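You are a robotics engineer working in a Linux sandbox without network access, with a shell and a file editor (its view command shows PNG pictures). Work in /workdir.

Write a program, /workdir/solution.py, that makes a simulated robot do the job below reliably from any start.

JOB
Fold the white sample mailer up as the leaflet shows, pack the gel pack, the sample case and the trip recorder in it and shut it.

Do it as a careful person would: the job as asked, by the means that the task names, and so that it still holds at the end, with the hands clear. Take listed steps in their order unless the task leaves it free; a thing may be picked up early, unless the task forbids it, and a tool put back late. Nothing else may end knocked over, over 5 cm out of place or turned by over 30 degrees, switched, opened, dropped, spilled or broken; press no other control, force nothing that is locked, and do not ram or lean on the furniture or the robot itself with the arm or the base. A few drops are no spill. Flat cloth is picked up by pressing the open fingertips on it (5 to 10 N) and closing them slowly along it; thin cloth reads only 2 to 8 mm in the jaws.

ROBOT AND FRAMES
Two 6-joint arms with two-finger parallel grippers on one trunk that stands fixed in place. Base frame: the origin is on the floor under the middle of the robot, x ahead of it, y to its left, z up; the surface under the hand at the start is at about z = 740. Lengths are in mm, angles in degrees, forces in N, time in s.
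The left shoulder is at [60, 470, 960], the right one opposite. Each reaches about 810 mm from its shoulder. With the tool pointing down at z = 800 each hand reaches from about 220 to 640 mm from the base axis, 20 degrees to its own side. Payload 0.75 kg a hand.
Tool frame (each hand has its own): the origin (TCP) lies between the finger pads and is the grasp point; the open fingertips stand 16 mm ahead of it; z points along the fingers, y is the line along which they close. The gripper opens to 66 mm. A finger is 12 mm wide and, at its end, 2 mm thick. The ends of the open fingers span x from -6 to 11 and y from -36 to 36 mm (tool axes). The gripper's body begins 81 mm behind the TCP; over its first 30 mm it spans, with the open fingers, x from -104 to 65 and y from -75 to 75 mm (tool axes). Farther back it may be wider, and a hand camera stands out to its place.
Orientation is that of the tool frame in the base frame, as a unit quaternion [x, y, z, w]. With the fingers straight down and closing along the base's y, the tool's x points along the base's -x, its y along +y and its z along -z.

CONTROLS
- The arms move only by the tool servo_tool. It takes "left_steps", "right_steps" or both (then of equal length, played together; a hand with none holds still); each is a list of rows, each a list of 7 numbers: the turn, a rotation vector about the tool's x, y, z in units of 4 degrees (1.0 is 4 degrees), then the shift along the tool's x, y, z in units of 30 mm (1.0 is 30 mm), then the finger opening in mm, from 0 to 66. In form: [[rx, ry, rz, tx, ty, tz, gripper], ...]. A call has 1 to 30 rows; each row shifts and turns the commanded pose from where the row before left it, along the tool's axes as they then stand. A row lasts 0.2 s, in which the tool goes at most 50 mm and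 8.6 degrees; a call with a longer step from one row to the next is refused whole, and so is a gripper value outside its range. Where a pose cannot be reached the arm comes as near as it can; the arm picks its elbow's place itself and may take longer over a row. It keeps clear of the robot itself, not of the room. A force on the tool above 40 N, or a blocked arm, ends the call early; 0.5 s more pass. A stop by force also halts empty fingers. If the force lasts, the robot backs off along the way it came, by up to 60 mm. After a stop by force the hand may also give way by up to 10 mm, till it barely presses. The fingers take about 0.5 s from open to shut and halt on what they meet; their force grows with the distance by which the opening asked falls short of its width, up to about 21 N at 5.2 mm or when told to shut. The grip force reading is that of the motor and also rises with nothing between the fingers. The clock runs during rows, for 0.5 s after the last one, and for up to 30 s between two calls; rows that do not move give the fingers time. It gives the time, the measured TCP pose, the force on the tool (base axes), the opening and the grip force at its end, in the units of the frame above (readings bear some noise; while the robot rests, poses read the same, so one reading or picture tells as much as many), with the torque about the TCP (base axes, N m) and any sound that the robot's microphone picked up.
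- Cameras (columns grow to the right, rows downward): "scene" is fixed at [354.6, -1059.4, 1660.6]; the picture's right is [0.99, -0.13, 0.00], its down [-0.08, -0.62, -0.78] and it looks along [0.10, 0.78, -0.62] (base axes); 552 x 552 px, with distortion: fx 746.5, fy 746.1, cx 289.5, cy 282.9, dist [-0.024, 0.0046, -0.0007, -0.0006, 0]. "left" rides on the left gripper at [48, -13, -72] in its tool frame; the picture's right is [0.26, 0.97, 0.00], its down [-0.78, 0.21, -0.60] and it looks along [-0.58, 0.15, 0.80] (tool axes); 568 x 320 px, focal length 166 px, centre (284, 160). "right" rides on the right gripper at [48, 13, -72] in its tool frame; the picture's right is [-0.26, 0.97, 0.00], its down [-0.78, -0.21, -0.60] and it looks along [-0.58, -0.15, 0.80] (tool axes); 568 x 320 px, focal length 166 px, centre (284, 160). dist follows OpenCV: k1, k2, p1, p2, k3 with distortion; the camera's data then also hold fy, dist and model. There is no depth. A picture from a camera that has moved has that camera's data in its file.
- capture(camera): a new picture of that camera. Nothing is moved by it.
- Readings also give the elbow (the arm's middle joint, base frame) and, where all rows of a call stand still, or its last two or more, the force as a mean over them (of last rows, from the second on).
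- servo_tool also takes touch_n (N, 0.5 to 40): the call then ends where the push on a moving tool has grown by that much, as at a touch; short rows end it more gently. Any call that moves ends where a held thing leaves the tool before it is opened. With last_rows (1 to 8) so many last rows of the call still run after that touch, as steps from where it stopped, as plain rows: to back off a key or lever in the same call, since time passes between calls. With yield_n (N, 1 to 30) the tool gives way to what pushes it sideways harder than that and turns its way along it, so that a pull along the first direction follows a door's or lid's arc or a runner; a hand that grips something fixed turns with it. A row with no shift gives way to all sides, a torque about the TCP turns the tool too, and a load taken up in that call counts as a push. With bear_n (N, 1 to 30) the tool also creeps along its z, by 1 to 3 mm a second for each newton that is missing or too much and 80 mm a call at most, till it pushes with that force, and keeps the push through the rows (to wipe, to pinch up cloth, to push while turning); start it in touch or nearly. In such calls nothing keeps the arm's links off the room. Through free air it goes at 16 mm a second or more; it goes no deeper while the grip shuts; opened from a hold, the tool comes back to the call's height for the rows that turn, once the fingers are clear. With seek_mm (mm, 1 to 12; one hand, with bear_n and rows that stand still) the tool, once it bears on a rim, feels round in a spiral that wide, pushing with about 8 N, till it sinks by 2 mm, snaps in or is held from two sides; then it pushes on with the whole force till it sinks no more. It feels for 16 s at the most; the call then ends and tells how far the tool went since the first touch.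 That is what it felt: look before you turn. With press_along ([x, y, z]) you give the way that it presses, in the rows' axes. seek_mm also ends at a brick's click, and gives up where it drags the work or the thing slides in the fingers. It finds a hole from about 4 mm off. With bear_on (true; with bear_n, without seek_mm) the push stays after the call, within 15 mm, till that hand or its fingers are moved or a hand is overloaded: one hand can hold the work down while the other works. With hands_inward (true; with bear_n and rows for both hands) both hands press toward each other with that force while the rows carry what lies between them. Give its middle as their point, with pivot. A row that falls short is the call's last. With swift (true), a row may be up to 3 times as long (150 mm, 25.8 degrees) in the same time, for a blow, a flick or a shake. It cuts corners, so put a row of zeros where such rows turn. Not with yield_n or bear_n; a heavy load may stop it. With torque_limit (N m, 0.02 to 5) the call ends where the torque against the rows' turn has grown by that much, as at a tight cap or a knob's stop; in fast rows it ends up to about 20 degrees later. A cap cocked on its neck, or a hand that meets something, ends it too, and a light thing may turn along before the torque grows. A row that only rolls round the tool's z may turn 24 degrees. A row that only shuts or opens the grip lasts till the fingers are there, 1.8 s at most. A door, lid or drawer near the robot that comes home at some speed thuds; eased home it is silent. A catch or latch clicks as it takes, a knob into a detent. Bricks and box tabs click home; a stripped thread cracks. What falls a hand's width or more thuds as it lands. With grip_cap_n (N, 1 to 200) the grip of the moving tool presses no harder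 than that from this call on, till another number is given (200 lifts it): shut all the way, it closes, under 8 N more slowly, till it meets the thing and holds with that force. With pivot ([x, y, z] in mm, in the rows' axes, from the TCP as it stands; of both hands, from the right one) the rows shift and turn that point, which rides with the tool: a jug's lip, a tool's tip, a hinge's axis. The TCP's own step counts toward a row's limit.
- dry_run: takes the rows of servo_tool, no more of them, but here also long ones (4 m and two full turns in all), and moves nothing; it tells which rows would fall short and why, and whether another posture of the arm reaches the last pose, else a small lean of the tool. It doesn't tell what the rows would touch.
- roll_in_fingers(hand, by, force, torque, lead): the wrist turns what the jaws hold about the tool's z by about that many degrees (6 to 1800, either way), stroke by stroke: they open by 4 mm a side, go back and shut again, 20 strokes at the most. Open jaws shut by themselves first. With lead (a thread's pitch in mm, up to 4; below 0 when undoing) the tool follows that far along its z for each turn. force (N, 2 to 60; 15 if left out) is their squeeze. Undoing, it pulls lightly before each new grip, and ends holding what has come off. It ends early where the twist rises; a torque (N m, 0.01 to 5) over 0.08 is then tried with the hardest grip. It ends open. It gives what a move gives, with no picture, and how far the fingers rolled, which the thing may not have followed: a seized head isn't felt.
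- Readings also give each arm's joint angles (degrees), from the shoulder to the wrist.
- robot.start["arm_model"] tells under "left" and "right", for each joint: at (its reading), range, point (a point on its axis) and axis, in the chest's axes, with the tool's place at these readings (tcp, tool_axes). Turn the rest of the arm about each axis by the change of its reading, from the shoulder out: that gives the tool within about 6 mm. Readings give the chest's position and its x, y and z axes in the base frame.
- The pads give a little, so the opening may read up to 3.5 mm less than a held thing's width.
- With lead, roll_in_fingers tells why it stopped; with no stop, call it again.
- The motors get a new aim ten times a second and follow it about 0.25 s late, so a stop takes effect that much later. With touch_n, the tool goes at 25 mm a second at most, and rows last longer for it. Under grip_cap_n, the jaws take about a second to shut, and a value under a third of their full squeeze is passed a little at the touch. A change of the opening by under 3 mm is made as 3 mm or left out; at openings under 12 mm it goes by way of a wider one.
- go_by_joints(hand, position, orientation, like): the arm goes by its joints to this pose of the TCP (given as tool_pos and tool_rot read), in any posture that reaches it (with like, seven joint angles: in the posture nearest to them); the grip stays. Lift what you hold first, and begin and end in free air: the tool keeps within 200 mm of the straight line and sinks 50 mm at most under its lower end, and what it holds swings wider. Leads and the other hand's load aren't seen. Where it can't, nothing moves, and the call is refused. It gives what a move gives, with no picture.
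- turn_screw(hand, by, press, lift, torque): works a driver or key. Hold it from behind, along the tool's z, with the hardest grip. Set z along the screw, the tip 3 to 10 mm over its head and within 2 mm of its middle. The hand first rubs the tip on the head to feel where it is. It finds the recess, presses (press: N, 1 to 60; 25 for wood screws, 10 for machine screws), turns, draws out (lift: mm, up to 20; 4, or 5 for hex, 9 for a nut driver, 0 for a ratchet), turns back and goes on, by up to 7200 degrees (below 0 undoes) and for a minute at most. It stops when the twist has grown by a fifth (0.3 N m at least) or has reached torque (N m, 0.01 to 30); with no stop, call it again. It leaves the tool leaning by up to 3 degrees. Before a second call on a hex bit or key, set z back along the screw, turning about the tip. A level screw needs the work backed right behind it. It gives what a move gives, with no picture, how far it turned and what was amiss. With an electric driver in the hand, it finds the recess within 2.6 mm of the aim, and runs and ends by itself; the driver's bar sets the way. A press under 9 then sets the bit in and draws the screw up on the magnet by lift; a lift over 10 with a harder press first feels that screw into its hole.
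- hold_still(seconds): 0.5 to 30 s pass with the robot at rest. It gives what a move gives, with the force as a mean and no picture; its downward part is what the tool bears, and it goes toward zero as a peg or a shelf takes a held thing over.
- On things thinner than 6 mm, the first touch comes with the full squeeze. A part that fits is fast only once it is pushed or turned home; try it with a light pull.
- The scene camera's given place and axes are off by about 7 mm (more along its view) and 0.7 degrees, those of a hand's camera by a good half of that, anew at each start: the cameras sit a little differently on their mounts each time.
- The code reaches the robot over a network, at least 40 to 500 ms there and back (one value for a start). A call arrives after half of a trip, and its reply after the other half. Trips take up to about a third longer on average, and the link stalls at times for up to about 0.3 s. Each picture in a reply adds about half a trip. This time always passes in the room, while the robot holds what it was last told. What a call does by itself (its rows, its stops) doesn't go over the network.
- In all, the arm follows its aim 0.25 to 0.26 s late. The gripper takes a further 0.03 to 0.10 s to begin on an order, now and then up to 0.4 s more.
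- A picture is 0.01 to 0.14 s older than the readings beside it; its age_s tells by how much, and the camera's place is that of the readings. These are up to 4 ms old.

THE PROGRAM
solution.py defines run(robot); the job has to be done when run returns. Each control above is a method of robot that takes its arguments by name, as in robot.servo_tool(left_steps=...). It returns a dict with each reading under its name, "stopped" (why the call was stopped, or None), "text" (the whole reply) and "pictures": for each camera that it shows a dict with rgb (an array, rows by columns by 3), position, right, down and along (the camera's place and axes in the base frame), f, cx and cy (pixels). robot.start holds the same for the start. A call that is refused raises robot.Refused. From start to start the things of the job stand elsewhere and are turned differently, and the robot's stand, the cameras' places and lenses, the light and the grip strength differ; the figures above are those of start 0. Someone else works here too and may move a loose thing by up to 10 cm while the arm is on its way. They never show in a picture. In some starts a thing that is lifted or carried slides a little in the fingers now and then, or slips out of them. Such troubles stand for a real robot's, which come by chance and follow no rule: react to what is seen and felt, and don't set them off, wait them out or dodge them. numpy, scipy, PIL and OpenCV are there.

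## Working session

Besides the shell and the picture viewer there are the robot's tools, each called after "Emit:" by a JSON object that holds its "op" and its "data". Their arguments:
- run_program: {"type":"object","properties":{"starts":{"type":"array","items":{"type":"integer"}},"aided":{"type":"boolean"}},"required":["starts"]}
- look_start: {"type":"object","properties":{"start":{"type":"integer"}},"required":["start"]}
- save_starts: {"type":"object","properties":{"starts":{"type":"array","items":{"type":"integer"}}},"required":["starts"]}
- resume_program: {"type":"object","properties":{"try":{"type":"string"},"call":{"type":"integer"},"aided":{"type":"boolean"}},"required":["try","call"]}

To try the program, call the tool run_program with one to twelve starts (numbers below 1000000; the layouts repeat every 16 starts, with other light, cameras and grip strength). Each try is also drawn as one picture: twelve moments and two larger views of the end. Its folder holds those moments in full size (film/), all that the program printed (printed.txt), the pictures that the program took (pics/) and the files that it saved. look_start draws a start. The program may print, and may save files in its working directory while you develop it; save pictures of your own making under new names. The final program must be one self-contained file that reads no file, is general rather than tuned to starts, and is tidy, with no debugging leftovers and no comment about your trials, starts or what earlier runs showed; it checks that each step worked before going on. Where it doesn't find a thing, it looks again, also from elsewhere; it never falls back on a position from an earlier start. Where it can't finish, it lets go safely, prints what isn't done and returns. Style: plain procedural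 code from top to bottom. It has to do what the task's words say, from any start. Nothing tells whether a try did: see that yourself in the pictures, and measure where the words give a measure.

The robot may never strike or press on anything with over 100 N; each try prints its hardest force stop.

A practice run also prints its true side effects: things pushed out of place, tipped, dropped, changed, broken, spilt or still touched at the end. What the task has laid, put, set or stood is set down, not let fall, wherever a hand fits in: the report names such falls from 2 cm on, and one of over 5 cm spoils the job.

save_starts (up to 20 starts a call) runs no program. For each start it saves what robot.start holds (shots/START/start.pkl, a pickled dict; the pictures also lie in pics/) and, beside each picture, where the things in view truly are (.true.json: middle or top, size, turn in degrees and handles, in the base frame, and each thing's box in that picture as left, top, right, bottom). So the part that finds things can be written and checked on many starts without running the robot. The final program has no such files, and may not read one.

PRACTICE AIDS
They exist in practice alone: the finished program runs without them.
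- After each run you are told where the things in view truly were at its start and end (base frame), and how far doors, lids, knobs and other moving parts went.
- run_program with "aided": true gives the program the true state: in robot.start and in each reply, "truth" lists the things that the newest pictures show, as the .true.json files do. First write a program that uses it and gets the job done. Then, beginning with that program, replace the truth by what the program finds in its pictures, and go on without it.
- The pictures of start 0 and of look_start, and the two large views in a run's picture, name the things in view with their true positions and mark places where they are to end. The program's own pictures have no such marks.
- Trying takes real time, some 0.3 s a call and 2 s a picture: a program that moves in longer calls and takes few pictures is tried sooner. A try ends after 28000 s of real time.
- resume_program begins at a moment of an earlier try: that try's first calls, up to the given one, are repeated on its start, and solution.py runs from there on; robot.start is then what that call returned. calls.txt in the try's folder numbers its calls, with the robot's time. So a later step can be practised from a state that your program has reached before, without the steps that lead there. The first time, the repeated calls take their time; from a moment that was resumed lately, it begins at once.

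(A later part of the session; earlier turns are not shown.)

```bash
cd /workdir; sed -n 1,460p src/c_steps.py
```

```text
# ---------------------------------------------------------------- looking

TIP = np.array([4, 0, 16.0])        # between the fingertips, in the tool's frame
MIDDLE = np.array([0, 44, 0.0])     # of the flat blank


def pointing(hand, target, distance, tilt, swing=0, roll=0):
    """A pose that points at target, leaning away from the hand's own shoulder."""
    way = heading(target - shoulder(hand)) + SIDE[hand] * swing
    along = level(way) * sin(tilt) - EZ * cos(tilt)
    return pose(axes(along, level(way + 90)) @ turn(EZ, SIDE[hand] * roll), target - along * distance)


def viewing(hand, target, back, up, swing=0):
    """A pose in which the hand hangs short of target, so that its camera sees it beyond the fingers."""
    way = heading(target - shoulder(hand)) + SIDE[hand] * swing
    x, y, _ = target - back * level(way)
    spot = np.array([max(x, 250), y, TABLE + up])
    return pose(axes(-EZ, level(heading(target - spot) + 90)), spot)


def park(*hands):
    travel({hand: pointing(hand, np.array([400, SIDE[hand] * 250, TABLE]), 200, 25, -10, -90) for hand in hands},
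           {hand: 66 for hand in hands})


def unsettle(mm, degrees):
    """Allows for the mailer having shifted by so much."""
    at = AT['mailer']
    S['P'][at, at] += np.square([mm, mm, degrees])


def calibrate():
    """Finds the blank, and learns from pictures of it where the hands truly are."""
    pictures = S['robot'].start['pictures']
    for hand in HANDS:
        find_fingers(view_of(hand, pictures[hand]))
    believe('mailer', [400, 0, 0], SPREAD[AT['mailer']])
    found = locate(view_of('scene', pictures['scene']), 210, 180)
    park(*HANDS)
    if not (found or locate(take('scene'), 210, 180)):
        survey('left')
        park('left')
    for hand in HANDS:
        far = 45
        for nearer, *stance in ((0, 220, 25, 0, 0), (60, 130, 10, 0, -70), (50, 120, 45, -40, -90), (60, 120, 20, 20, 60)):
            middle = apply(mailer(), MIDDLE)
            T = pointing(hand, middle + nearer * level(heading(shoulder(hand) - middle)), *stance)
            if posture_for(hand, T) is not None:
                travel({hand: T})
                view = take(hand)
                if locate(view, far, 9) or locate_afresh(view):
                    far = 0
        park(hand)


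def locate_afresh(view, panels=()):
    """Finds the mailer in a view wherever it may have got to."""
    known = S['P'].copy()
    unsettle(100, 40)
    if locate(view, 60, 24, panels) or locate(view, 180, 180, panels):
        return True
    S['P'] = known
    return False


def survey(hand, *panels, target=MIDDLE, up=130):
    """Looks where the mailer lies and how these of its panels stand, from elsewhere if need be."""
    unsettle(3, 1.5)
    for back, higher, swing in ((180, 0, 0), (200, 60, -25), (200, 90, 20)):
        travel({hand: viewing(hand, apply(mailer(), target), back, up + higher, swing)}, {hand: 66})
        view = take(hand)
        if locate(view, panels=panels) or locate_afresh(view, panels):
            return
    if not locate_afresh(take('scene'), panels):
        raise Trouble('the mailer is not to be seen')


# ---------------------------------------------------------------- holding and sliding the mailer

def pressing(hand, point):
    """The pose in which the shut fingertips touch point, leaning toward their own shoulder."""
    tilt = np.interp(np.linalg.norm((point - shoulder(hand))[:2]), [400, 520, 600, 670, 720], [12, 25, 30, 34, 45])
    R = pointing(hand, point, 0, tilt, -10, -90)[:3, :3]
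    return placed(R, point, TIP + 2 * np.sign(-R[2, 1]) * EY)


def press_down(goals, newtons):
    """Brings the shut fingertips over their goals, sets them down and presses."""
    travel({hand: shifted(T, 70 * EZ) for hand, T in goals.items()}, {hand: 0 for hand in goals})
    heights, forces = [52, 34, 18, 8, 4, 1, 0, 0, 0], newtons * np.array([0, 0, 0, 0, 0, 0.1, 0.4, 0.7, 1])
    drive({hand: plan_for(hand, [shifted(T, z * EZ) for z in heights], np.outer(-forces, EZ))
           for hand, T in goals.items()})


def let_up(*hands, by=80):
    """Eases off what the hands press with and lifts them straight up."""
    heights = np.r_[0, 0, 3, np.arange(10, by, 20), by]
    drive({hand: plan_for(hand, [shifted(where(hand), z * EZ) for z in heights],
                          np.outer(np.arange(len(heights)) == 0, S[hand]['force'] / 2)) for hand in hands})


def dragging(hand, track, newtons):
    """Plans the way of fingertips that press on something and draw it along a track."""
    pull = [newtons / 2 * unit(b - a) for a, b in zip(track, track[1:])] + [np.zeros(3)]
    return plan_for(hand, [pressing(hand, p) for p in [*track[1:], track[-1]]], np.array(pull) - newtons * EZ)


def slide_stroke(shift, swing):
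    """With a fingertip of each hand on the flat blank, shifts its middle and turns it about that."""
    B = mailer()
    middle = apply(B, MIDDLE) + CARD * EZ
    shares = np.linspace(0, 1, int(max(np.linalg.norm(shift) / 10, abs(swing) / 5, 3)) + 1)
    tracks = {hand: np.array([middle + shift * s + 88 * level(90 * SIDE[hand] + swing * (s - 0.5)) for s in shares])
              for hand in HANDS}
    press_down({hand: pressing(hand, track[0]) for hand, track in tracks.items()}, 6)
    before = [where(hand, TIP) for hand in HANDS]
    drive({hand: dragging(hand, track, 6) for hand, track in tracks.items()})
    after = [where(hand, TIP) for hand in HANDS]
    let_up(*HANDS, by=120)
    R = turn(EZ, heading(after[0] - after[1]) - heading(before[0] - before[1]))
    moved = placed(R, np.mean(after, 0), np.mean(before, 0)) @ B
    believe('mailer', [*moved[:2, 3], heading(moved[:3, 0])], [30, 30, 15])


def way_to(goal):
    """The shift of the mailer's middle and the turn that bring it to goal."""
    return apply(goal, MIDDLE) - apply(mailer(), MIDDLE), wrap(heading(goal[:3, 0]) - heading(mailer()[:3, 0]))


def lay_blank(goal):
    """Slides and turns the flat blank until it lies at goal."""
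    for _ in range(9):
        survey('left')
        shift, swing = way_to(goal)
        if np.linalg.norm(shift) < 10 and abs(swing) < 5:
            return
        park(*HANDS)
        shift -= 18 * EX * (abs(swing) > 70 or np.linalg.norm(shift) > 70)
        slide_stroke(shift, 0 if np.linalg.norm(shift) > 70 else swing / np.ceil(abs(swing) / 70))
        park('right')
    raise Trouble('the blank does not slide to where it can be folded')


# ---------------------------------------------------------------- one hand holds, the other works

def hold(hand, spot):
    """Presses the mailer to the table at this spot of it."""
    S['hold'] = 20
    press_down({hand: pressing(hand, apply(mailer(), [*spot, CARD]))}, S['hold'])
    sh(hand, TIP, 'hold')  #D


def hold_and_look(hand, spot, target):
    """The other hand holds the mailer at spot; this one looks at target, where it is going to work."""
    other = OTHER[hand]
    for _ in range(3):
        park(hand)
        hold(other, spot)
        survey(hand, target=target)
        if np.linalg.norm(where(other, TIP) - apply(mailer(), [*spot, CARD])) < 12:
            return
        let_up(other)
    raise Trouble('the mailer does not keep still')


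def wait(seconds):
    S['reply'] = S['robot'].hold_still(seconds=seconds)


def braced(hand, plan, rest=2, lead=1, share=0.8):
    """Plays one hand's plan while the other one bears against it."""
    other = OTHER[hand]
    forces = [-share * force * [1, 1, 0] - S['hold'] * EZ for _, force, _ in plan]
    return drive({hand: plan, other: [(S[other]['q'], force, S[other]['gap']) for force in forces]}, rest, lead)


def work(hand, poses, forces=(0, 0, 0), gap=None, rest=2):
    return braced(hand, plan_for(hand, poses, forces, gap), rest)


# ---------------------------------------------------------------- folding a lying panel

SPREAD_GAP = 28
CREASE_TORQUE = 260     # N mm


def crease_frame(panel, along=0):
    """A frame on the panel's crease, so far along it: x points out over the flat panel, z up. And the panel's width."""
    _, point, axis, outline = PANELS[panel]
    out = np.array([-axis[1], axis[0], 0.0])
    origin = np.array([*point, CARD / 2]) + along * np.abs([*axis, 0])
    width = max((np.array([*p, 0]) - origin) @ out for p in outline)
    return mailer() @ pose(np.column_stack([out, np.cross(EZ, out), EZ]), origin), width


def folding(hand, C, u, z, lean, gap=SPREAD_GAP):
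    """The pose in which the lower fingertip's inner edge lies u out from the crease and z over it."""
    R = C[:3, :3] @ axes([-cos(lean), 0, -sin(lean)], SIDE[hand] * np.array([sin(lean), 0, -cos(lean)]))
    return placed(R, apply(C, [u, 0, z]), lower_tip(R, gap))


def lower_tip(R, gap=SPREAD_GAP):
    return TIP - np.sign(R[2, 1]) * gap / 2 * EY


def touch_edge(hand, C, width, under, push, lean):
    """Sets the fingertip on the table and swings it, by the waist alone, against the panel's edge."""
    out, T = C[:3, 0], folding(hand, C, width - under, -1.5, lean)
    q = plan_for(hand, line(aim(hand), T))[-1][0]
    sweep = forward(hand, q)[1][:3, 0]
    sweep, waist = sweep / (sweep @ -out), np.eye(6)[0] / (sweep @ -out)
    landing = true_pose(hand, q - waist * (under + 3.5))
    way = line(aim(hand), shifted(landing, 16 * EZ)) + [shifted(landing, z * EZ) for z in (9, 4, 1, 0, 0, 0)]
    work(hand, way, np.outer([0] * (len(way) - 1) + [-2], EZ), SPREAD_GAP)
    u, _, z = apply(inverse(C), where(hand, lower_tip(T)))
    q, short = joints_for(hand, shifted(landing, max(z + 1.5, 0) * EZ), S[hand]['q']), u - width + under
    plan = [(q + waist * short * a, 6 * b * unit(sweep) - EZ, SPREAD_GAP) for a, b in ((0.5, 0), (1, 0.3), (1, 1))]
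    plan += [(q + waist * short, -out * push * b - 0.3 * push * EZ, SPREAD_GAP) for b in (0.6, 0.8, 1)]
    braced(hand, plan, rest=0, lead=0)
    sh(hand, lower_tip(T), 'push', C)  #D


def break_crease(hand, C, width, angle=25):
    """Swings the panel's edge up by friction, far enough for a finger to fit under it afterward."""
    out, lift = C[:3, 0], CREASE_TORQUE / width
    push = max(1.5 * lift + 1, 7)
    touch_edge(hand, C, width, 1, push, 74)
    up, on = EZ * cos(angle / 2) - out * sin(angle / 2), lower_tip(aim(hand))
    start, force = where(hand, on), lift * up - push * (out * cos(angle / 2) + EZ * sin(angle / 2))
    rise = short = width * sin(angle)
    for _ in range(4):
        shares = np.linspace(0, 1, int(short / width * 15) + 2)
        work(hand, [shifted(aim(hand), short * k * up) for k in shares],
             [S[hand]['force'] + min(2 * k, 1) * (force - S[hand]['force']) for k in shares], rest=0)
        sh(hand, on, 'lift', C)  #D
        short = rise - (where(hand, on) - start) @ up
        if short < 0.08 * width or S['reply'][hand + '_grip_force'] < 1.5:
            break
    T = where(hand)
    work(hand, [shifted(T, d * out - z * up) for d, z in ((0, 0), (0, 4), (5, 4), (10, 4), (16, 4))],
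         np.outer([0.6, 0.2, 0, 0, 0], force))


def fold_over(hand, C, width, start, end, dwell=0):
    """Gets the fingertip under the panel's edge and carries the panel over its crease."""
    out = C[:3, 0]
    angles = np.r_[2, 6, np.linspace(11, end, int(end / 7.5))]
    radii = width - np.interp(angles + start, [0, 40], [4, 9])
    torques = 0.75 * CREASE_TORQUE * np.clip((angles + 20 - start) / 32, 0, 1)
    poses = [folding(hand, C, r * cos(a) + 1.5 * sin(a), r * sin(a) - 1.5 * cos(a), 50) for a, r in zip(angles, radii)]
    forces = np.array([torque / r * (EZ * cos(a) - out * sin(a))
                       - np.interp(a + 3 * start, [10, 50], [160 / width, 0]) * (out * cos(a) + EZ * sin(a))
                       for a, r, torque in zip(angles, radii, torques)])
    if start < 15:
        touch_edge(hand, C, width, 4, 7, 50)
    else:
        work(hand, line(aim(hand), folding(hand, C, width + 8, 4, 50), 12))
    for part in (slice(0, 7), slice(7, None)):
        work(hand, poses[part], forces[part], rest=0)
        sh(hand, lower_tip(poses[0]), 'arc%d' % angles[part][-1], C)  #D
    force = forces[-1]
    for _ in range(5):
        u, _, z = apply(inverse(C), where(hand, lower_tip(poses[0])))
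        short = np.radians(wrap(end - heading([u, z]))) * radii[-1] - 2.8
        if short < 0.7 or np.linalg.norm(force) > 20:
            break
        force = force + min(1.5 * short, 5) * unit(force)
        work(hand, poses[-1:], force, rest=0)
        sh(hand, lower_tip(poses[0]), 'more%.1f' % short, C)  #D
    if dwell:
        wait(dwell)
        sh(hand, lower_tip(poses[0]), 'held', C)  #D
    low = level(end / 2 - 8)[:2]
    back = [T for T, a in zip(poses, angles) if a > end / 2 - 8][::-2]
    spots = low * (width - 9), low * (width + 2), low * (width + 15), low * (width + 15) + 20
    back += [folding(hand, C, *spot, 50) for spot in spots]
    work(hand, poses[-1:] + back, np.outer(np.arange(len(back) + 1) == 0, force / 2))
    sh(hand, tag='off')  #D


def fold_panel(hand, panel, along, spot, end, rest, least, children=()):
    """Bends a lying panel as far as end, so that it springs back to about rest and no less than least."""
    target = apply(inverse(mailer()) @ crease_frame(panel, along)[0], [0, 0, 0])
    hold_and_look(hand, spot, target)
    for _ in range(4):
        (C, width), start = crease_frame(panel, along), angle_of(panel)
        travel({hand: folding(hand, C, width + 10, 70, 74)}, {hand: SPREAD_GAP})
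        if start < 15:
            break_crease(hand, C, width)
        fold_over(hand, C, width, start, end, 6)
        believe(panel, rest, 30)
        survey(hand, panel, *children, target=target)
        if angle_of(panel) > least:
            return let_up(OTHER[hand])
        end += 4 * (angle_of(panel) > rest - 25)
    raise Trouble(f'the {panel} does not stay folded')


# ---------------------------------------------------------------- folding an ear

def strain(hand, poses):
    """How far the wrist rolls from its middle on the way through the poses."""
    q, worst = posture_for(hand, poses[0]), 0
    for T in poses:
        q = None if q is None else joints_for(hand, T, q)
        worst = max(worst, 999 if q is None else abs(q[5]))
    return worst


def twist_ear(hand, ear, end):
    """Takes the ear of a standing side from above and turns it round to the inside."""
    side, (_, y), _, outline = PANELS[ear]
    T = mailer() @ panel_poses(S['x'])[side]
    s, e = np.sign(PANELS[side][1][0]), np.sign(y)
    hinge, ahead, inward, up = apply(T, [s * (91.5 + 23), y, CARD / 2]), e * T[:3, 1], T[:3, 2], s * T[:3, 0]
    radius, start = max(abs(p[1] - y) for p in outline) - 11, angle_of(ear)

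    def sweep(angles, sign):
        ways = [ahead * cos(a) + inward * sin(a) for a in angles]
        return [placed(axes(-up, sign * np.cross(up, way)), hinge + radius * way, TIP) for way in ways]

    there, back = np.linspace(start, end, int((end - start) / 7.5) + 2), np.linspace(end, 82, 9)
    sign = min((1, -1), key=lambda sign: strain(hand, sweep(there[::2], sign)))
    there, back = sweep(there, sign), sweep(back, sign)
    travel({hand: shifted(there[0], 50 * up)}, {hand: 28})
    work(hand, line(aim(hand), there[0], 12))
    work(hand, there[:1], gap=0)
    sh(hand, TIP, 'gripped %.1f' % S['reply'][hand + '_finger_gap'])  #D
    work(hand, there[1:])
    wait(6)
    sh(hand, TIP, 'ear')  #D
    work(hand, back)
    work(hand, [shifted(back[-1], z * up) for z in (0, 0, 0, 10, 30, 50)], gap=20)
    sh(hand, TIP, 'off')  #D


def fold_ear(hand, ear, spot):
    side, (_, y), _, _ = PANELS[ear]
    target, end = [PANELS[side][1][0], y, 0], 146
    hold_and_look(hand, spot, target)
    for _ in range(3):
        twist_ear(hand, ear, end)
        believe(ear, 82, 30)
        survey(hand, ear, target=target)
        if angle_of(ear) > 68:
            return let_up(OTHER[hand])
        end += 8 * (angle_of(ear) > 40)
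    raise Trouble(f'the {ear} does not stay folded')


# ---------------------------------------------------------------- moving the half-folded mailer

def carry_by_side(hand, side, goal):
    """Takes a standing side from above, and sets the mailer down at goal."""
    s, T = np.sign(PANELS[side][1][0]), panel_poses(S['x'])[side]
    up, B, (shift, swing) = s * T[:3, 0], mailer(), way_to(goal)
    shares = np.linspace(0, 1, int(max(abs(swing) / 5, np.linalg.norm(shift) / 12, 2)) + 1)
    places = [placed(turn(EZ, swing * k) @ B[:3, :3], apply(B, MIDDLE) + shift * k, MIDDLE) for k in shares]
    grips = [placed(axes(-up, sign * T[:3, 2]), apply(T, [s * (91.5 + 15), 10, CARD / 2]), TIP) for sign in (1, -1)]
    grip = min(grips, key=lambda G: strain(hand, [P @ G for P in places]))
    travel({hand: shifted(B @ grip, 55 * B[:3, :3] @ up)}, {hand: 28})
    move(hand, B @ grip, step=12)
    follow(hand, [B @ grip], gap=0)
    sh(hand, TIP, 'grip')  #D
    follow(hand, [shifted(P @ grip, 2 * EZ) for P in places] + [goal @ grip])
    sh(hand, TIP, 'carried')  #D
    moved = where(hand) @ inverse(grip)
    follow(hand, [shifted(goal @ grip, z * goal[:3, :3] @ up) for z in (0, 0, 0, 10, 30, 55, 80)], gap=24)
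    believe('mailer', [*moved[:2, 3], heading(moved[:3, 0])], [6, 6, 4])


def bring_to(goal):
    """Carries the mailer by its left side until it lies at goal."""
    park('right')
    for _ in range(4):
        survey('left')
        shift, swing = way_to(goal)
        if np.linalg.norm(shift) < 11 and abs(swing) < 4:
            return
        carry_by_side('left', 'left side', goal)
    raise Trouble('the mailer does not get to where it can be folded')


# ---------------------------------------------------------------- rolling the front wall

FRONT = ('front wall', 'wall top', 'inner wall')


def between(keys, step):
    """Rows that lead through the keys in even steps."""
    keys = np.array(keys, float)
    marks = np.r_[0, np.cumsum(np.maximum(np.abs(np.diff(keys, axis=0)).sum(1) / step, 1))]
    return np.array([np.interp(np.linspace(0, marks[-1], int(marks[-1]) + 1), marks, column) for column in keys.T]).T


def on_inner_wall(front, top, inner):
    """A spot on the inner wall's outside, near its edge: so far out from the front wall's crease and so far over it."""
    angle = front + top + inner
    return (43 * level(front) + 7 * level(front + top) + 27.4 * level(angle) + 2.5 * level(angle - 90))[:2]


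def rolling(hand, C, spot, lean, gap):
    """The pose in which the far finger's tip is at spot, out from a crease and over it."""
    R = folding(hand, C, 0, 0, lean)[:3, :3]
    return placed(R, apply(C, [spot[0], 0, spot[1]]), TIP - np.sign(R[:, 1] @ C[:3, 0]) * (gap / 2 + 1) * EY)


def raise_front(hand):
    """Bends the front wall up, together with the panels that hang on it."""
    for _ in range(3):
        C, start = crease_frame('front wall')[0], angle_of('front wall')
        if start > 32:
            return
        travel({hand: folding(hand, C, 100, 70, 74)}, {hand: SPREAD_GAP})
        if start < 15:
            break_crease(hand, C, 89.4, 38)
        fold_over(hand, C, 89.4, start, 88)
        believe('front wall', 45, 30)
        survey(hand, *FRONT, target=[0, -57, 0])
    raise Trouble('the front wall does not come up')


def curl_front(hand, C):
    """Raises the front wall against the sides and lays the inner wall over the ears."""
    poses, forces, gaps = [], [], []
    for front, top, inner in between([[25, 1, 1], [88, 7, 3], [90, 14, 12], [90, 88, 10]], 7):
        angle, push = front + top + inner, np.interp(front + top, [40, 95, 104], [0, 3.3, 8])
        gaps.append(np.interp(angle, [100, 150], [0, 44]))
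        poses.append(rolling(hand, C, on_inner_wall(front, top, inner), 54, gaps[-1]))
        forces.append(push * (cos(angle) * EZ - sin(angle) * C[:3, 0]))
    travel({hand: shifted(poses[0], 35 * C[:3, 0] + 50 * EZ)}, {hand: 0})
    work(hand, line(aim(hand), shifted(poses[0], 30 * C[:3, 0] + 10 * EZ)))
    work(hand, line(aim(hand), poses[0], 8))
    for i in range(0, len(poses), 4):
        work(hand, poses[i:i + 4], forces[i:i + 4], gaps[i:i + 4], rest=0)
        sh(hand, TIP, 'curl')  #D


def turn_inner_wall_down(hand, C):
    """The far finger turns the inner wall down while the near one backs the front wall."""
    poses, forces, gaps = [], [], []
    for front, top, inner, lean in between([[90, 88, 10, 54], [90, 90, 10, 98], [90, 90, 52, 98]], 7):
        spot = on_inner_wall(front, top, inner)
        gaps.append(np.interp(lean, [60, 90], [44, 1 - spot[0]]))
        poses.append(rolling(hand, C, spot, lean, gaps[-1]))
        forces.append(3 * cos(front + top + inner) * EZ)
    for i in range(0, len(poses), 7):
        follow(hand, poses[i:i + 7], forces[i:i + 7], gaps[i:i + 7])
        sh(hand, TIP, 'tuck %.1f' % S['reply'][hand + '_finger_gap'])  #D


def squeeze_inner_wall(hand, C):
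    """Pinches the inner wall against the front wall. Returns whether the two came together."""
    for _ in range(3):
        follow(hand, [rolling(hand, C, (-24, z), 98, 25) for z in (20, 18, 16)], -8 * EZ, 25)
        sh(hand, TIP, 'press %.1f' % S['reply'][hand + '_finger_gap'])  #D
        follow(hand, [rolling(hand, C, (-24, 19), 98, 25)] * 2)
```

```bash
cd /workdir; sed -n 460,900p src/c_steps.py
```

```text
        follow(hand, [rolling(hand, C, (-24, 19), 98, 25)] * 2)
        follow(hand, [rolling(hand, C, (1 - gap, 19), 98, gap) for gap in (22, 19, 16, 12, 12)], gap=[20, 15, 8, 0, 0])
        sh(hand, TIP, 'pinch %.1f' % S['reply'][hand + '_finger_gap'])  #D
        if S['reply'][hand + '_finger_gap'] < 12:
            break
        follow(hand, [rolling(hand, C, (-24, 22), 98, 25)] * 3, gap=25)
    for lean, down in ((94, 0), (90, 0), (95, 8), (100, 8)):
        follow(hand, line(aim(hand), rolling(hand, C, (-9, 19), lean, 10), 5, 2), -down * EZ)
        sh(hand, TIP, 'rock%d %.1f' % (lean, S['reply'][hand + '_finger_gap']))  #D
    together = S['reply'][hand + '_finger_gap'] < 12
    for gap in (9, 12, 15, 20, 30):
        follow(hand, [aim(hand)] * 3, -0.7 * max(20 - gap, 0) * EZ, gap)
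    follow(hand, [shifted(aim(hand), z * EZ) for z in (10, 30, 50, 70)])
    sh(hand, TIP, 'off')  #D
    return together


def press_tabs_home(hand):
    """Presses on the rolled wall until both tabs have clicked into their slots."""
    for along in (0, 45, -45):
        T = rolling(hand, crease_frame('front wall', along)[0], (-7, 45), 90, 0)
        press_down({hand: T}, 10)
        follow(hand, [T] * 4, np.outer([-15, -20, -25, -25], EZ))
        sh(hand, TIP, 'tabs')  #D
        let_up(hand)
        if S['clicks'] >= 2:
            return


def roll_front(hand):
    other = OTHER[hand]
    hold_and_look(hand, (0, 30), [0, -57, 0])
    raise_front(hand)
    mark('front')  #D
    C, S['clicks'] = crease_frame('front wall')[0], 0
    curl_front(hand, C)
    out_of_box = ((0, 0), (0, 0), (5, 0), (20, 10), (40, 25), (60, 50), (70, 80))
    follow(other, [shifted(where(other), z * EZ - d * C[:3, 0]) for z, d in out_of_box])
    hold(other, (0, 120))
    turn_inner_wall_down(hand, C)
    mark('down')  #D
    squeeze_inner_wall(hand, C)
    for panel in FRONT:
        believe(panel, 88, 4)
    for panel in CREASES:
        if panel.endswith(('side', 'front ear')):
            believe(panel, 88, 2)
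    survey(hand, *FRONT, target=[0, -57, 0])
    if angle_of('front wall') < 72:
        raise Trouble('the front wall does not stay rolled')
    press_tabs_home(hand)
    if S['clicks'] < 2:
        raise Trouble('the tabs do not click home')
    for panel in FRONT:
        believe(panel, 89.5, 0.1)
    let_up(other)


# ---------------------------------------------------------------- the back wall and the lid

def poking(hand, C, spot, lean):
    """The pose in which the shut fingertips are at spot, out from a crease and over it."""
    return placed(folding(hand, C, 0, 0, lean)[:3, :3], apply(C, [spot[0], 0, spot[1]]), TIP)


def on_lid(back, lid, along):
    """A spot on the lid's outside: so far out from the back wall's crease and so far over it."""
    return (43 * level(back) + along * level(back + lid) + 2.5 * level(back + lid - 90))[:2]


def pinch_front_wall(hand):
    T, S['hold'] = poking(hand, crease_frame('front wall')[0], (-3.5, 24), 90), 4
    travel({hand: shifted(T, 60 * EZ)}, {hand: 34})
    follow(hand, line(aim(hand), T, 15))
    follow(hand, [T] * 3, gap=0)
    sh(hand, TIP, 'pinch %.1f' % S['reply'][hand + '_finger_gap'])  #D


def let_go(hand, gap=30):
    follow(hand, [where(hand)] * 4, gap=gap)
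    follow(hand, [shifted(aim(hand), -d * aim(hand)[:3, 2]) for d in (10, 30, 50, 70)])


def lift_lid(hand, end=50):
    """Takes the lid by its near wing and lifts it off the table."""
    T, C = mailer() @ panel_poses(S['x'])['left wing'], crease_frame('back wall')[0]
    along, spot = T[:3, 0] * cos(35) - T[:3, 1] * sin(35), apply(T, [-87 - 16, 150, CARD / 2])
    grips = [placed(axes(along, sign * T[:3, 2]), spot, TIP) for sign in (1, -1)]

    def raised(grip, a):
        return twist(np.r_[0, 0, 0, -a * C[:3, 1]], C[:3, 3]) @ grip

    grip = min(grips, key=lambda G: strain(hand, [raised(G, a) for a in range(0, end, 8)]))
    travel({hand: shifted(grip, -55 * grip[:3, 2])}, {hand: 26})
    move(hand, grip, step=12)
    follow(hand, [grip], gap=0)
    sh(hand, TIP, 'grip')  #D
    angles = np.linspace(0, end, 10)
    work(hand, [raised(grip, a) for a in angles], [2.5 * (EZ * cos(a) - C[:3, 0] * sin(a)) for a in angles], rest=12)
    sh(hand, TIP, 'raised')  #D
    work(hand, [raised(grip, a) for a in np.linspace(end, end / 2, 5)])
    T = aim(hand)
    follow(hand, [shifted(T, -d * T[:3, 2]) for d in (0, 0, 0, 10, 30, 55)], gap=24)
    sh(hand, TIP, 'off')  #D


def get_behind_lid(hand, back, lid, along, lean, gap):
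    C = crease_frame('back wall')[0]
    T = rolling(hand, C, on_lid(back, lid, along), lean, gap)
    behind = shifted(T, 60 * C[:3, 0])
    travel({hand: shifted(behind, 30 * EZ)}, {hand: gap})
    follow(hand, line(aim(hand), behind) + line(behind, T, 10))
    sh(hand, TIP, 'behind')  #D


def push_lid(hand, keys, newtons):
    """Leads the far fingertip along on the lid. Keys: back wall, lid, the spot's place, lean, gap."""
    C, rows = crease_frame('back wall')[0], between(keys, 7)
    forces = [f * (cos(back + lid) * EZ - sin(back + lid) * C[:3, 0])
              for (back, lid), f in zip(rows[:, :2], np.linspace(*newtons, len(rows)))]
    work(hand, [rolling(hand, C, on_lid(*row[:3]), *row[3:]) for row in rows], forces, rows[:, 4], rest=0)
    sh(hand, TIP, 'lid %d %d' % tuple(rows[-1, :2]))  #D


def raise_back(hand):
    """Stands the back wall and the lid up, while the other hand grips the front wall."""
    other = OTHER[hand]
    park(hand)
    survey(other, target=[0, -57, 0])
    pinch_front_wall(other)
    for _ in range(3):
        survey(hand, target=[0, 120, 0], up=170)
        if angle_of('back wall') + angle_of('lid') < 12:
            lift_lid(hand)
        get_behind_lid(hand, 7, 0, 97, 48, 0)
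        push_lid(hand, [[7, 0, 97, 48, 0], [50, 6, 90, 45, 0], [90, 10, 90, 45, 0]], (0, 2.5))
        wait(6)
        push_lid(hand, [[90, 10, 90, 45, 0], [45, 0, 92, 45, 0]], (0, 0))
        move(hand, shifted(aim(hand), 60 * mailer()[:3, 1]))
        believe('back wall', 47, 30)
        believe('lid', 5, 5)
        survey(hand, 'back wall', target=[0, 80, 0], up=190)
        if angle_of('back wall') > 33:
            park(hand)
            return let_go(other)
    raise Trouble('the back wall does not come up')


def lower_lid(hand, other, gap=62):
    """One open hand tips the lid over while a fingertip of the other one holds the front wall down."""
    Y, back, lid, S['hold'] = mailer()[:3, 1], angle_of('back wall'), angle_of('lid'), 20
    T = rolling(other, crease_frame('front wall')[0], (-5.5, 45.5), 38, 14)
    travel({other: shifted(T, 50 * EZ - 20 * Y)}, {other: 14})
    follow(other, [shifted(T, z * EZ) for z in (35, 20, 10, 5, 2, 0, 0, 0)], np.outer([0, 0, 0, 0, 2, 8, 14, 20], -EZ))
    sh(other, TIP, 'claw')  #D
    keys = [[back - 4, lid - 5, 53, 42, gap], [88, max(lid, 10), 53, 42, gap], [90, max(lid, 30), 53, 42, gap],
            [90, 52, 53, 45, gap]]
    get_behind_lid(hand, *keys[0])
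    for i, newtons in enumerate(((1, 2.5), (2.5, 4), (4, 4))):
        push_lid(hand, keys[i:i + 2], newtons)
    way = [shifted(where(other), z * EZ - d * Y) for z, d in ((0, 0), (0, 0), (3, 2), (5, 12), (8, 25), (12, 40))]
    drive({hand: [(S[hand]['q'], -5 * EZ, gap)], other: plan_for(other, way, np.outer([-8, 0, 0, 0, 0, 0], EZ))})
    sh(hand, TIP, 'alone')  #D


def tuck_flap(hand, other):
    """A finger of the other hand bends the flap in and guides it past the front wall, like a shoehorn."""
    Y, front, back, gap = mailer()[:3, 1], crease_frame('front wall')[0], crease_frame('back wall')[0], S[hand]['gap']

    def lowering(lid, lean, force):
        poses = [rolling(hand, back, on_lid(90, a, 53), b, gap) for a, b in zip(np.linspace(*lid, 5), np.linspace(*lean, 5))]
        return plan_for(hand, poses, force)

    def horn(u, z):
        return rolling(other, front, (u, z), 60, 12)

    drive({hand: lowering((52, 66), (45, 54), -5 * EZ), other: plan_for(other, line(aim(other), horn(30, 49), 10), gap=12)})
    sh(other, TIP, 'ready')  #D
    S['hold'] = 5
    for places, z, push, down in (((24, 18, 12), 49, 1, 0), ((8, 4), 49, 3, 0), ((0, -3), 49, 4, 0),
                                  ((-3, -3), 45.5, 4, 2), ((-6, -9, -10, -10), 45, 9, 2)):
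        braced(other, plan_for(other, [horn(u, z) for u in places], push * Y - down * EZ), rest=0, share=1)
        sh(other, TIP, 'horn')  #D
    for lid in ((66, 71), (71, 77)):
        drive({hand: lowering(lid, (54, 54), -9 * Y - 7 * EZ)}, rest=0)
        sh(hand, TIP, 'press')  #D
    way = [shifted(where(other), z * EZ - d * Y) for z, d in ((0, 0), (2, 2), (4, 10), (6, 25), (12, 40))]
    drive({hand: [(S[hand]['q'], -6 * EZ, gap)], other: plan_for(other, way)})
    sh(hand, TIP, 'captured')  #D
    drive({hand: lowering((77, 91), (54, 60), -8 * EZ)})
    sh(hand, TIP, 'shut')  #D
    wait(5)
    let_up(hand)
    let_up(other)


def shut(hand):
    other = OTHER[hand]
    for _ in range(3):
        park(hand)
        survey(other, target=[0, 0, 0], up=170)
        lower_lid(hand, other)
        tuck_flap(hand, other)
        park(*HANDS)
        for panel, angle in (('back wall', 88), ('lid', 93), ('flap', 86)):
            believe(panel, angle, 3)
        unsettle(8, 3)
        survey(other, 'back wall', 'lid', target=[0, 0, 0], up=170)
        if angle_of('back wall') + angle_of('lid') > 173:
            return park(other)
    raise Trouble('the lid does not stay shut')


# ---------------------------------------------------------------- moving the things

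def hand_for(point):
    return 'left' if point[1] > 0 else 'right'


def find_thing(name):
    """Looks for a thing where it was last seen, then all over the table. Returns its pose."""
    places = [(450, 300), (600, 280), (420, 450), (330, 280), (430, 60)]
    targets = [np.array([x, SIDE[hand] * y, TABLE]) for x, y in places for hand in HANDS]
    if name not in S['things']:
        S['things'][name] = spot_thing(take('scene'), name)
    if S['things'][name] is not None:
        targets.insert(0, S['things'][name][:3, 3])
    for target in targets:
        hand = hand_for(target)
        park(OTHER[hand])
        travel({hand: viewing(hand, target, 130, 190)}, {hand: 66})
        place = spot_thing(take(hand), name)
        if place is not None:
            S['things'][name] = place
            return place
    raise Trouble(f'the {name} is not to be seen')


def reaches(hand, T):
    """Whether the hand comes to T and over it, with some room to spare."""
    away = 8 * level(heading(T[:3, 3] - shoulder(hand)))
    return strain(hand, [shifted(T, 60 * EZ + away), shifted(T, away)]) < 160


def clears_leaflet(T):
    """Whether the hand's body keeps short of the leaning leaflet, as the thing that it grips at T does."""
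    x, _, z = apply(T, [(-122, 24, -104), (-122, -24, -104), (67, 0, -62), (0, 80, -72), (0, -80, -72)]).T
    return np.max(x - 0.45 * (z - TABLE)) < max(615, T[0, 3] + 45)


def choose_grip(hand, name, place, goal, suits):
    """A grip across the thing's width, in its own frame, and the goal pose that goes with it; or None."""
    height = THINGS[name]['size'][2]
    for tilt in (0, 10, -10, 18, -18):
        for flip in (0, 180):
            grip = placed(turn(EZ, flip) @ turn(EY, tilt) @ axes(-EZ, EY), [0, 0, max(height - 13, 7)], TIP)
            for end in (goal, goal @ pose(turn(EZ, 180), 0)):
                if suits(end @ grip) and clears_leaflet(place @ grip) and all(reaches(hand, T @ grip) for T in (place, end)):
                    return grip, end
    return None


def draw_nearer(hand, name, place):
    """Presses on the near end of a thing that lies too far off, and draws it toward the shoulder."""
    length, _, height = THINGS[name]['size']
    ends = apply(place, [[s * (length / 2 - 11), 0, height] for s in (1, -1)])
    start = min(ends, key=lambda p: np.linalg.norm(p - shoulder(hand)))
    track = start + np.outer(np.linspace(0, 80, 9), level(heading(shoulder(hand) - start)))
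    press_down({hand: pressing(hand, start)}, 4)
    sh(hand, TIP, 'on thing', np.eye(4))  #D
    drive({hand: dragging(hand, track, 4)})
    sh(hand, TIP, 'drawn', np.eye(4))  #D
    let_up(hand)
    S['things'][name] = shifted(place, track[-1] - start)


def holds(hand, name):
    return abs(S['reply'][hand + '_finger_gap'] + 1.5 - THINGS[name]['size'][1]) < 5


def pick(hand, name, T):
    """Checks from above that the thing still lies at the grip T, then takes it. Returns whether it is held."""
    place = S['things'][name]
    travel({hand: shifted(T, 60 * EZ)}, {hand: 66})
    seen = spot_thing(take(hand), name)
    if seen is None:
        return False
    S['things'][name] = seen = seen @ pose(turn(EZ, 180 * (seen[:3, 0] @ place[:3, 0] < 0)), 0)
    shift, swing = np.linalg.norm(difference(place, seen).reshape(2, 3), axis=1)
    T = seen @ inverse(place) @ T
    if shift > 20 or swing > 20 or posture_for(hand, T) is None:
        return False
    follow(hand, line(aim(hand), shifted(T, 35 * EZ), 14) + line(shifted(T, 35 * EZ), T, 12))
    sh(hand, TIP, 'down', seen)  #D
    follow(hand, [T] * 2, gap=0)
    sh(hand, TIP, 'picked %.1f' % S['reply'][hand + '_finger_gap'], seen)  #D
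    if holds(hand, name):
        follow(hand, [shifted(T, z * EZ) for z in (5, 15, 30)])
    if not holds(hand, name):
        let_go(hand, 66)
    return holds(hand, name)


def grip_as_seen(hand, name, grip):
    """The grip as it is now, after whatever the thing has slid in the fingers."""
    view = take(hand)
    tool = true_pose(hand, view['q'])
    place, corners = tool @ inverse(grip), corners_of(name)
    outline = project(view, apply(inverse(camera_pose(view)) @ place, corners))
    loops = [loop for loop in patches(view, name) if np.all((loop.mean(0) > outline.min(0)) & (loop.mean(0) < outline.max(0)))]
    if loops:
        seen, agreement = fit_thing(view, name, np.vstack(loops), place, [0, 2, 4])
        dbg('in hand', difference(place, seen), round(agreement, 2))  #D
        if agreement > 0.5:
            return inverse(seen) @ tool
    return grip


def put(hand, name, T):
    """Sets the held thing down at the grip T and lets go of it."""
    follow(hand, line(aim(hand), shifted(T, 8 * EZ), 14) + [shifted(T, z * EZ) for z in (4, 1, 0)])
    follow(hand, [T], -2 * EZ)
    sh(hand, TIP, 'put')  #D
    follow(hand, [T] * 3, gap=THINGS[name]['size'][1] + 6)
    follow(hand, [shifted(T, -d * T[:3, 2]) for d in (5, 15, 30, 50, 70)])


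def set_aside(name):
    """Lays the thing near its hand's shoulder, clear of the room that the folding takes."""
    for _ in range(8):
        place = find_thing(name)
        hand, others = hand_for(place[:3, 3]), [T for n, T in S['things'].items() if n != name and T is not None]
        spots = [np.array([x, SIDE[hand] * 445, TABLE]) for x in (380, 480, 575)]
        spots = [p for p in spots if all(np.linalg.norm(p - T[:3, 3]) > 90 for T in others)] or spots
        goal = pose(turn(EZ, 90), min(spots, key=lambda p: np.linalg.norm(p - place[:3, 3])))
        if np.linalg.norm(goal[:3, 3] - place[:3, 3]) < 30:
            return
        choice = choose_grip(hand, name, place, goal, lambda T: True)
        if choice is None:
            draw_nearer(hand, name, place)
        elif pick(hand, name, place @ choice[0]):
            grip, goal = choice
            move(hand, shifted(aim(hand), 10 * EZ))
            travel({hand: shifted(goal @ grip, 40 * EZ)})
            if holds(hand, name):
                put(hand, name, goal @ grip_as_seen(hand, name, grip))
                S['things'][name] = goal
    raise Trouble(f'the {name} does not get out of the way')


def clear_table():
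    view = take('scene')
    for name in THINGS:
        S['things'][name] = spot_thing(view, name)
    for name in THINGS:
        if S['things'][name] is None:
            find_thing(name)
    for name in sorted(THINGS, key=lambda name: -abs(S['things'][name][1, 3])):
        set_aside(name)
    park(*HANDS)


def clears_lid(T):
    """Whether the hand's body, at this pose in the mailer, keeps clear of the open lid."""
    camera_behind, lean = T[:3, 0] @ mailer()[:3, 1] > 0, -T[:3, 2] @ mailer()[:3, 1]
    return -0.35 < lean < (0.2 if camera_behind else -0.1)


def lies_inside(name, place):
    X, Y, _ = apply(inverse(mailer()) @ place, corners_of(name)).T
    return np.abs(X).max() < 90 and Y.min() > -52 and Y.max() < 58


def pack(name):
    length = THINGS[name]['size'][0]
    for _ in range(6):
        place = find_thing(name)
        if lies_inside(name, place):
            return
        hand = hand_for(place[:3, 3])
        survey(hand, target=[0, 0, 0], up=210)
        goal = mailer() @ pose(turn(EZ, 90), [THINGS[name]['place'], 45 - length / 2, CARD])
        choice = choose_grip(hand, name, place, goal, clears_lid)
        if choice is None:
            draw_nearer(hand, name, place)
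        elif pick(hand, name, place @ choice[0]):
            grip, goal = choice
            T = goal @ grip
            over = shifted(T, 58 * EZ)
            if hand == 'left':
                way = level(heading(T[:3, 3] - shoulder(hand)))
                over = pose(turn(np.cross(way, EZ), 12) @ T[:3, :3], T[:3, 3] + 185 * EZ)
            move(hand, shifted(aim(hand), (over[2, 3] - aim(hand)[2, 3]) * EZ), step=30)
            travel({hand: over})
            move(hand, shifted(T, 55 * EZ), step=25)
            if holds(hand, name):
                put(hand, name, goal @ grip_as_seen(hand, name, grip))
                S['things'][name] = goal
            seen = spot_thing(take(hand), name)
            move(hand, over, step=30)
            if seen is not None and lies_inside(name, seen):
                return
    raise Trouble(f'the {name} does not get into the mailer')


# ---------------------------------------------------------------- the job

LENGTHWISE = pose(turn(EZ, -90), [376, 0, TABLE])   # the lid away from the robot: a side and a wing for each hand
CROSSWISE = pose(np.eye(3), [420, -45, TABLE])      # the front wall for the right hand, the lid for the left


def fold_sides():
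    lay_blank(LENGTHWISE)
    mark('laid')  #D
    for hand in HANDS:
        ears = hand + ' front ear', hand + ' back ear'
        fold_panel(hand, hand + ' side', 0, (35 * SIDE[hand], 0), 152, 86, 81, ears)


def fold_ears():
    for hand in HANDS:
        for ear, y in ((' front ear', 130), (' back ear', -80)):
            fold_ear(hand, hand + ear, (72 * SIDE[hand], y))


def fold_wings_and_flap():
    bring_to(shifted(LENGTHWISE, -16 * EX))
    for hand in HANDS:
        fold_panel(hand, hand + ' wing', 160, (28 * SIDE[hand], 155), 163, 92, 85)
    mark('wings')  #D
    bring_to(CROSSWISE)
    fold_panel('left', 'flap', 10, (-10, 125), 102, 55, 42)
```

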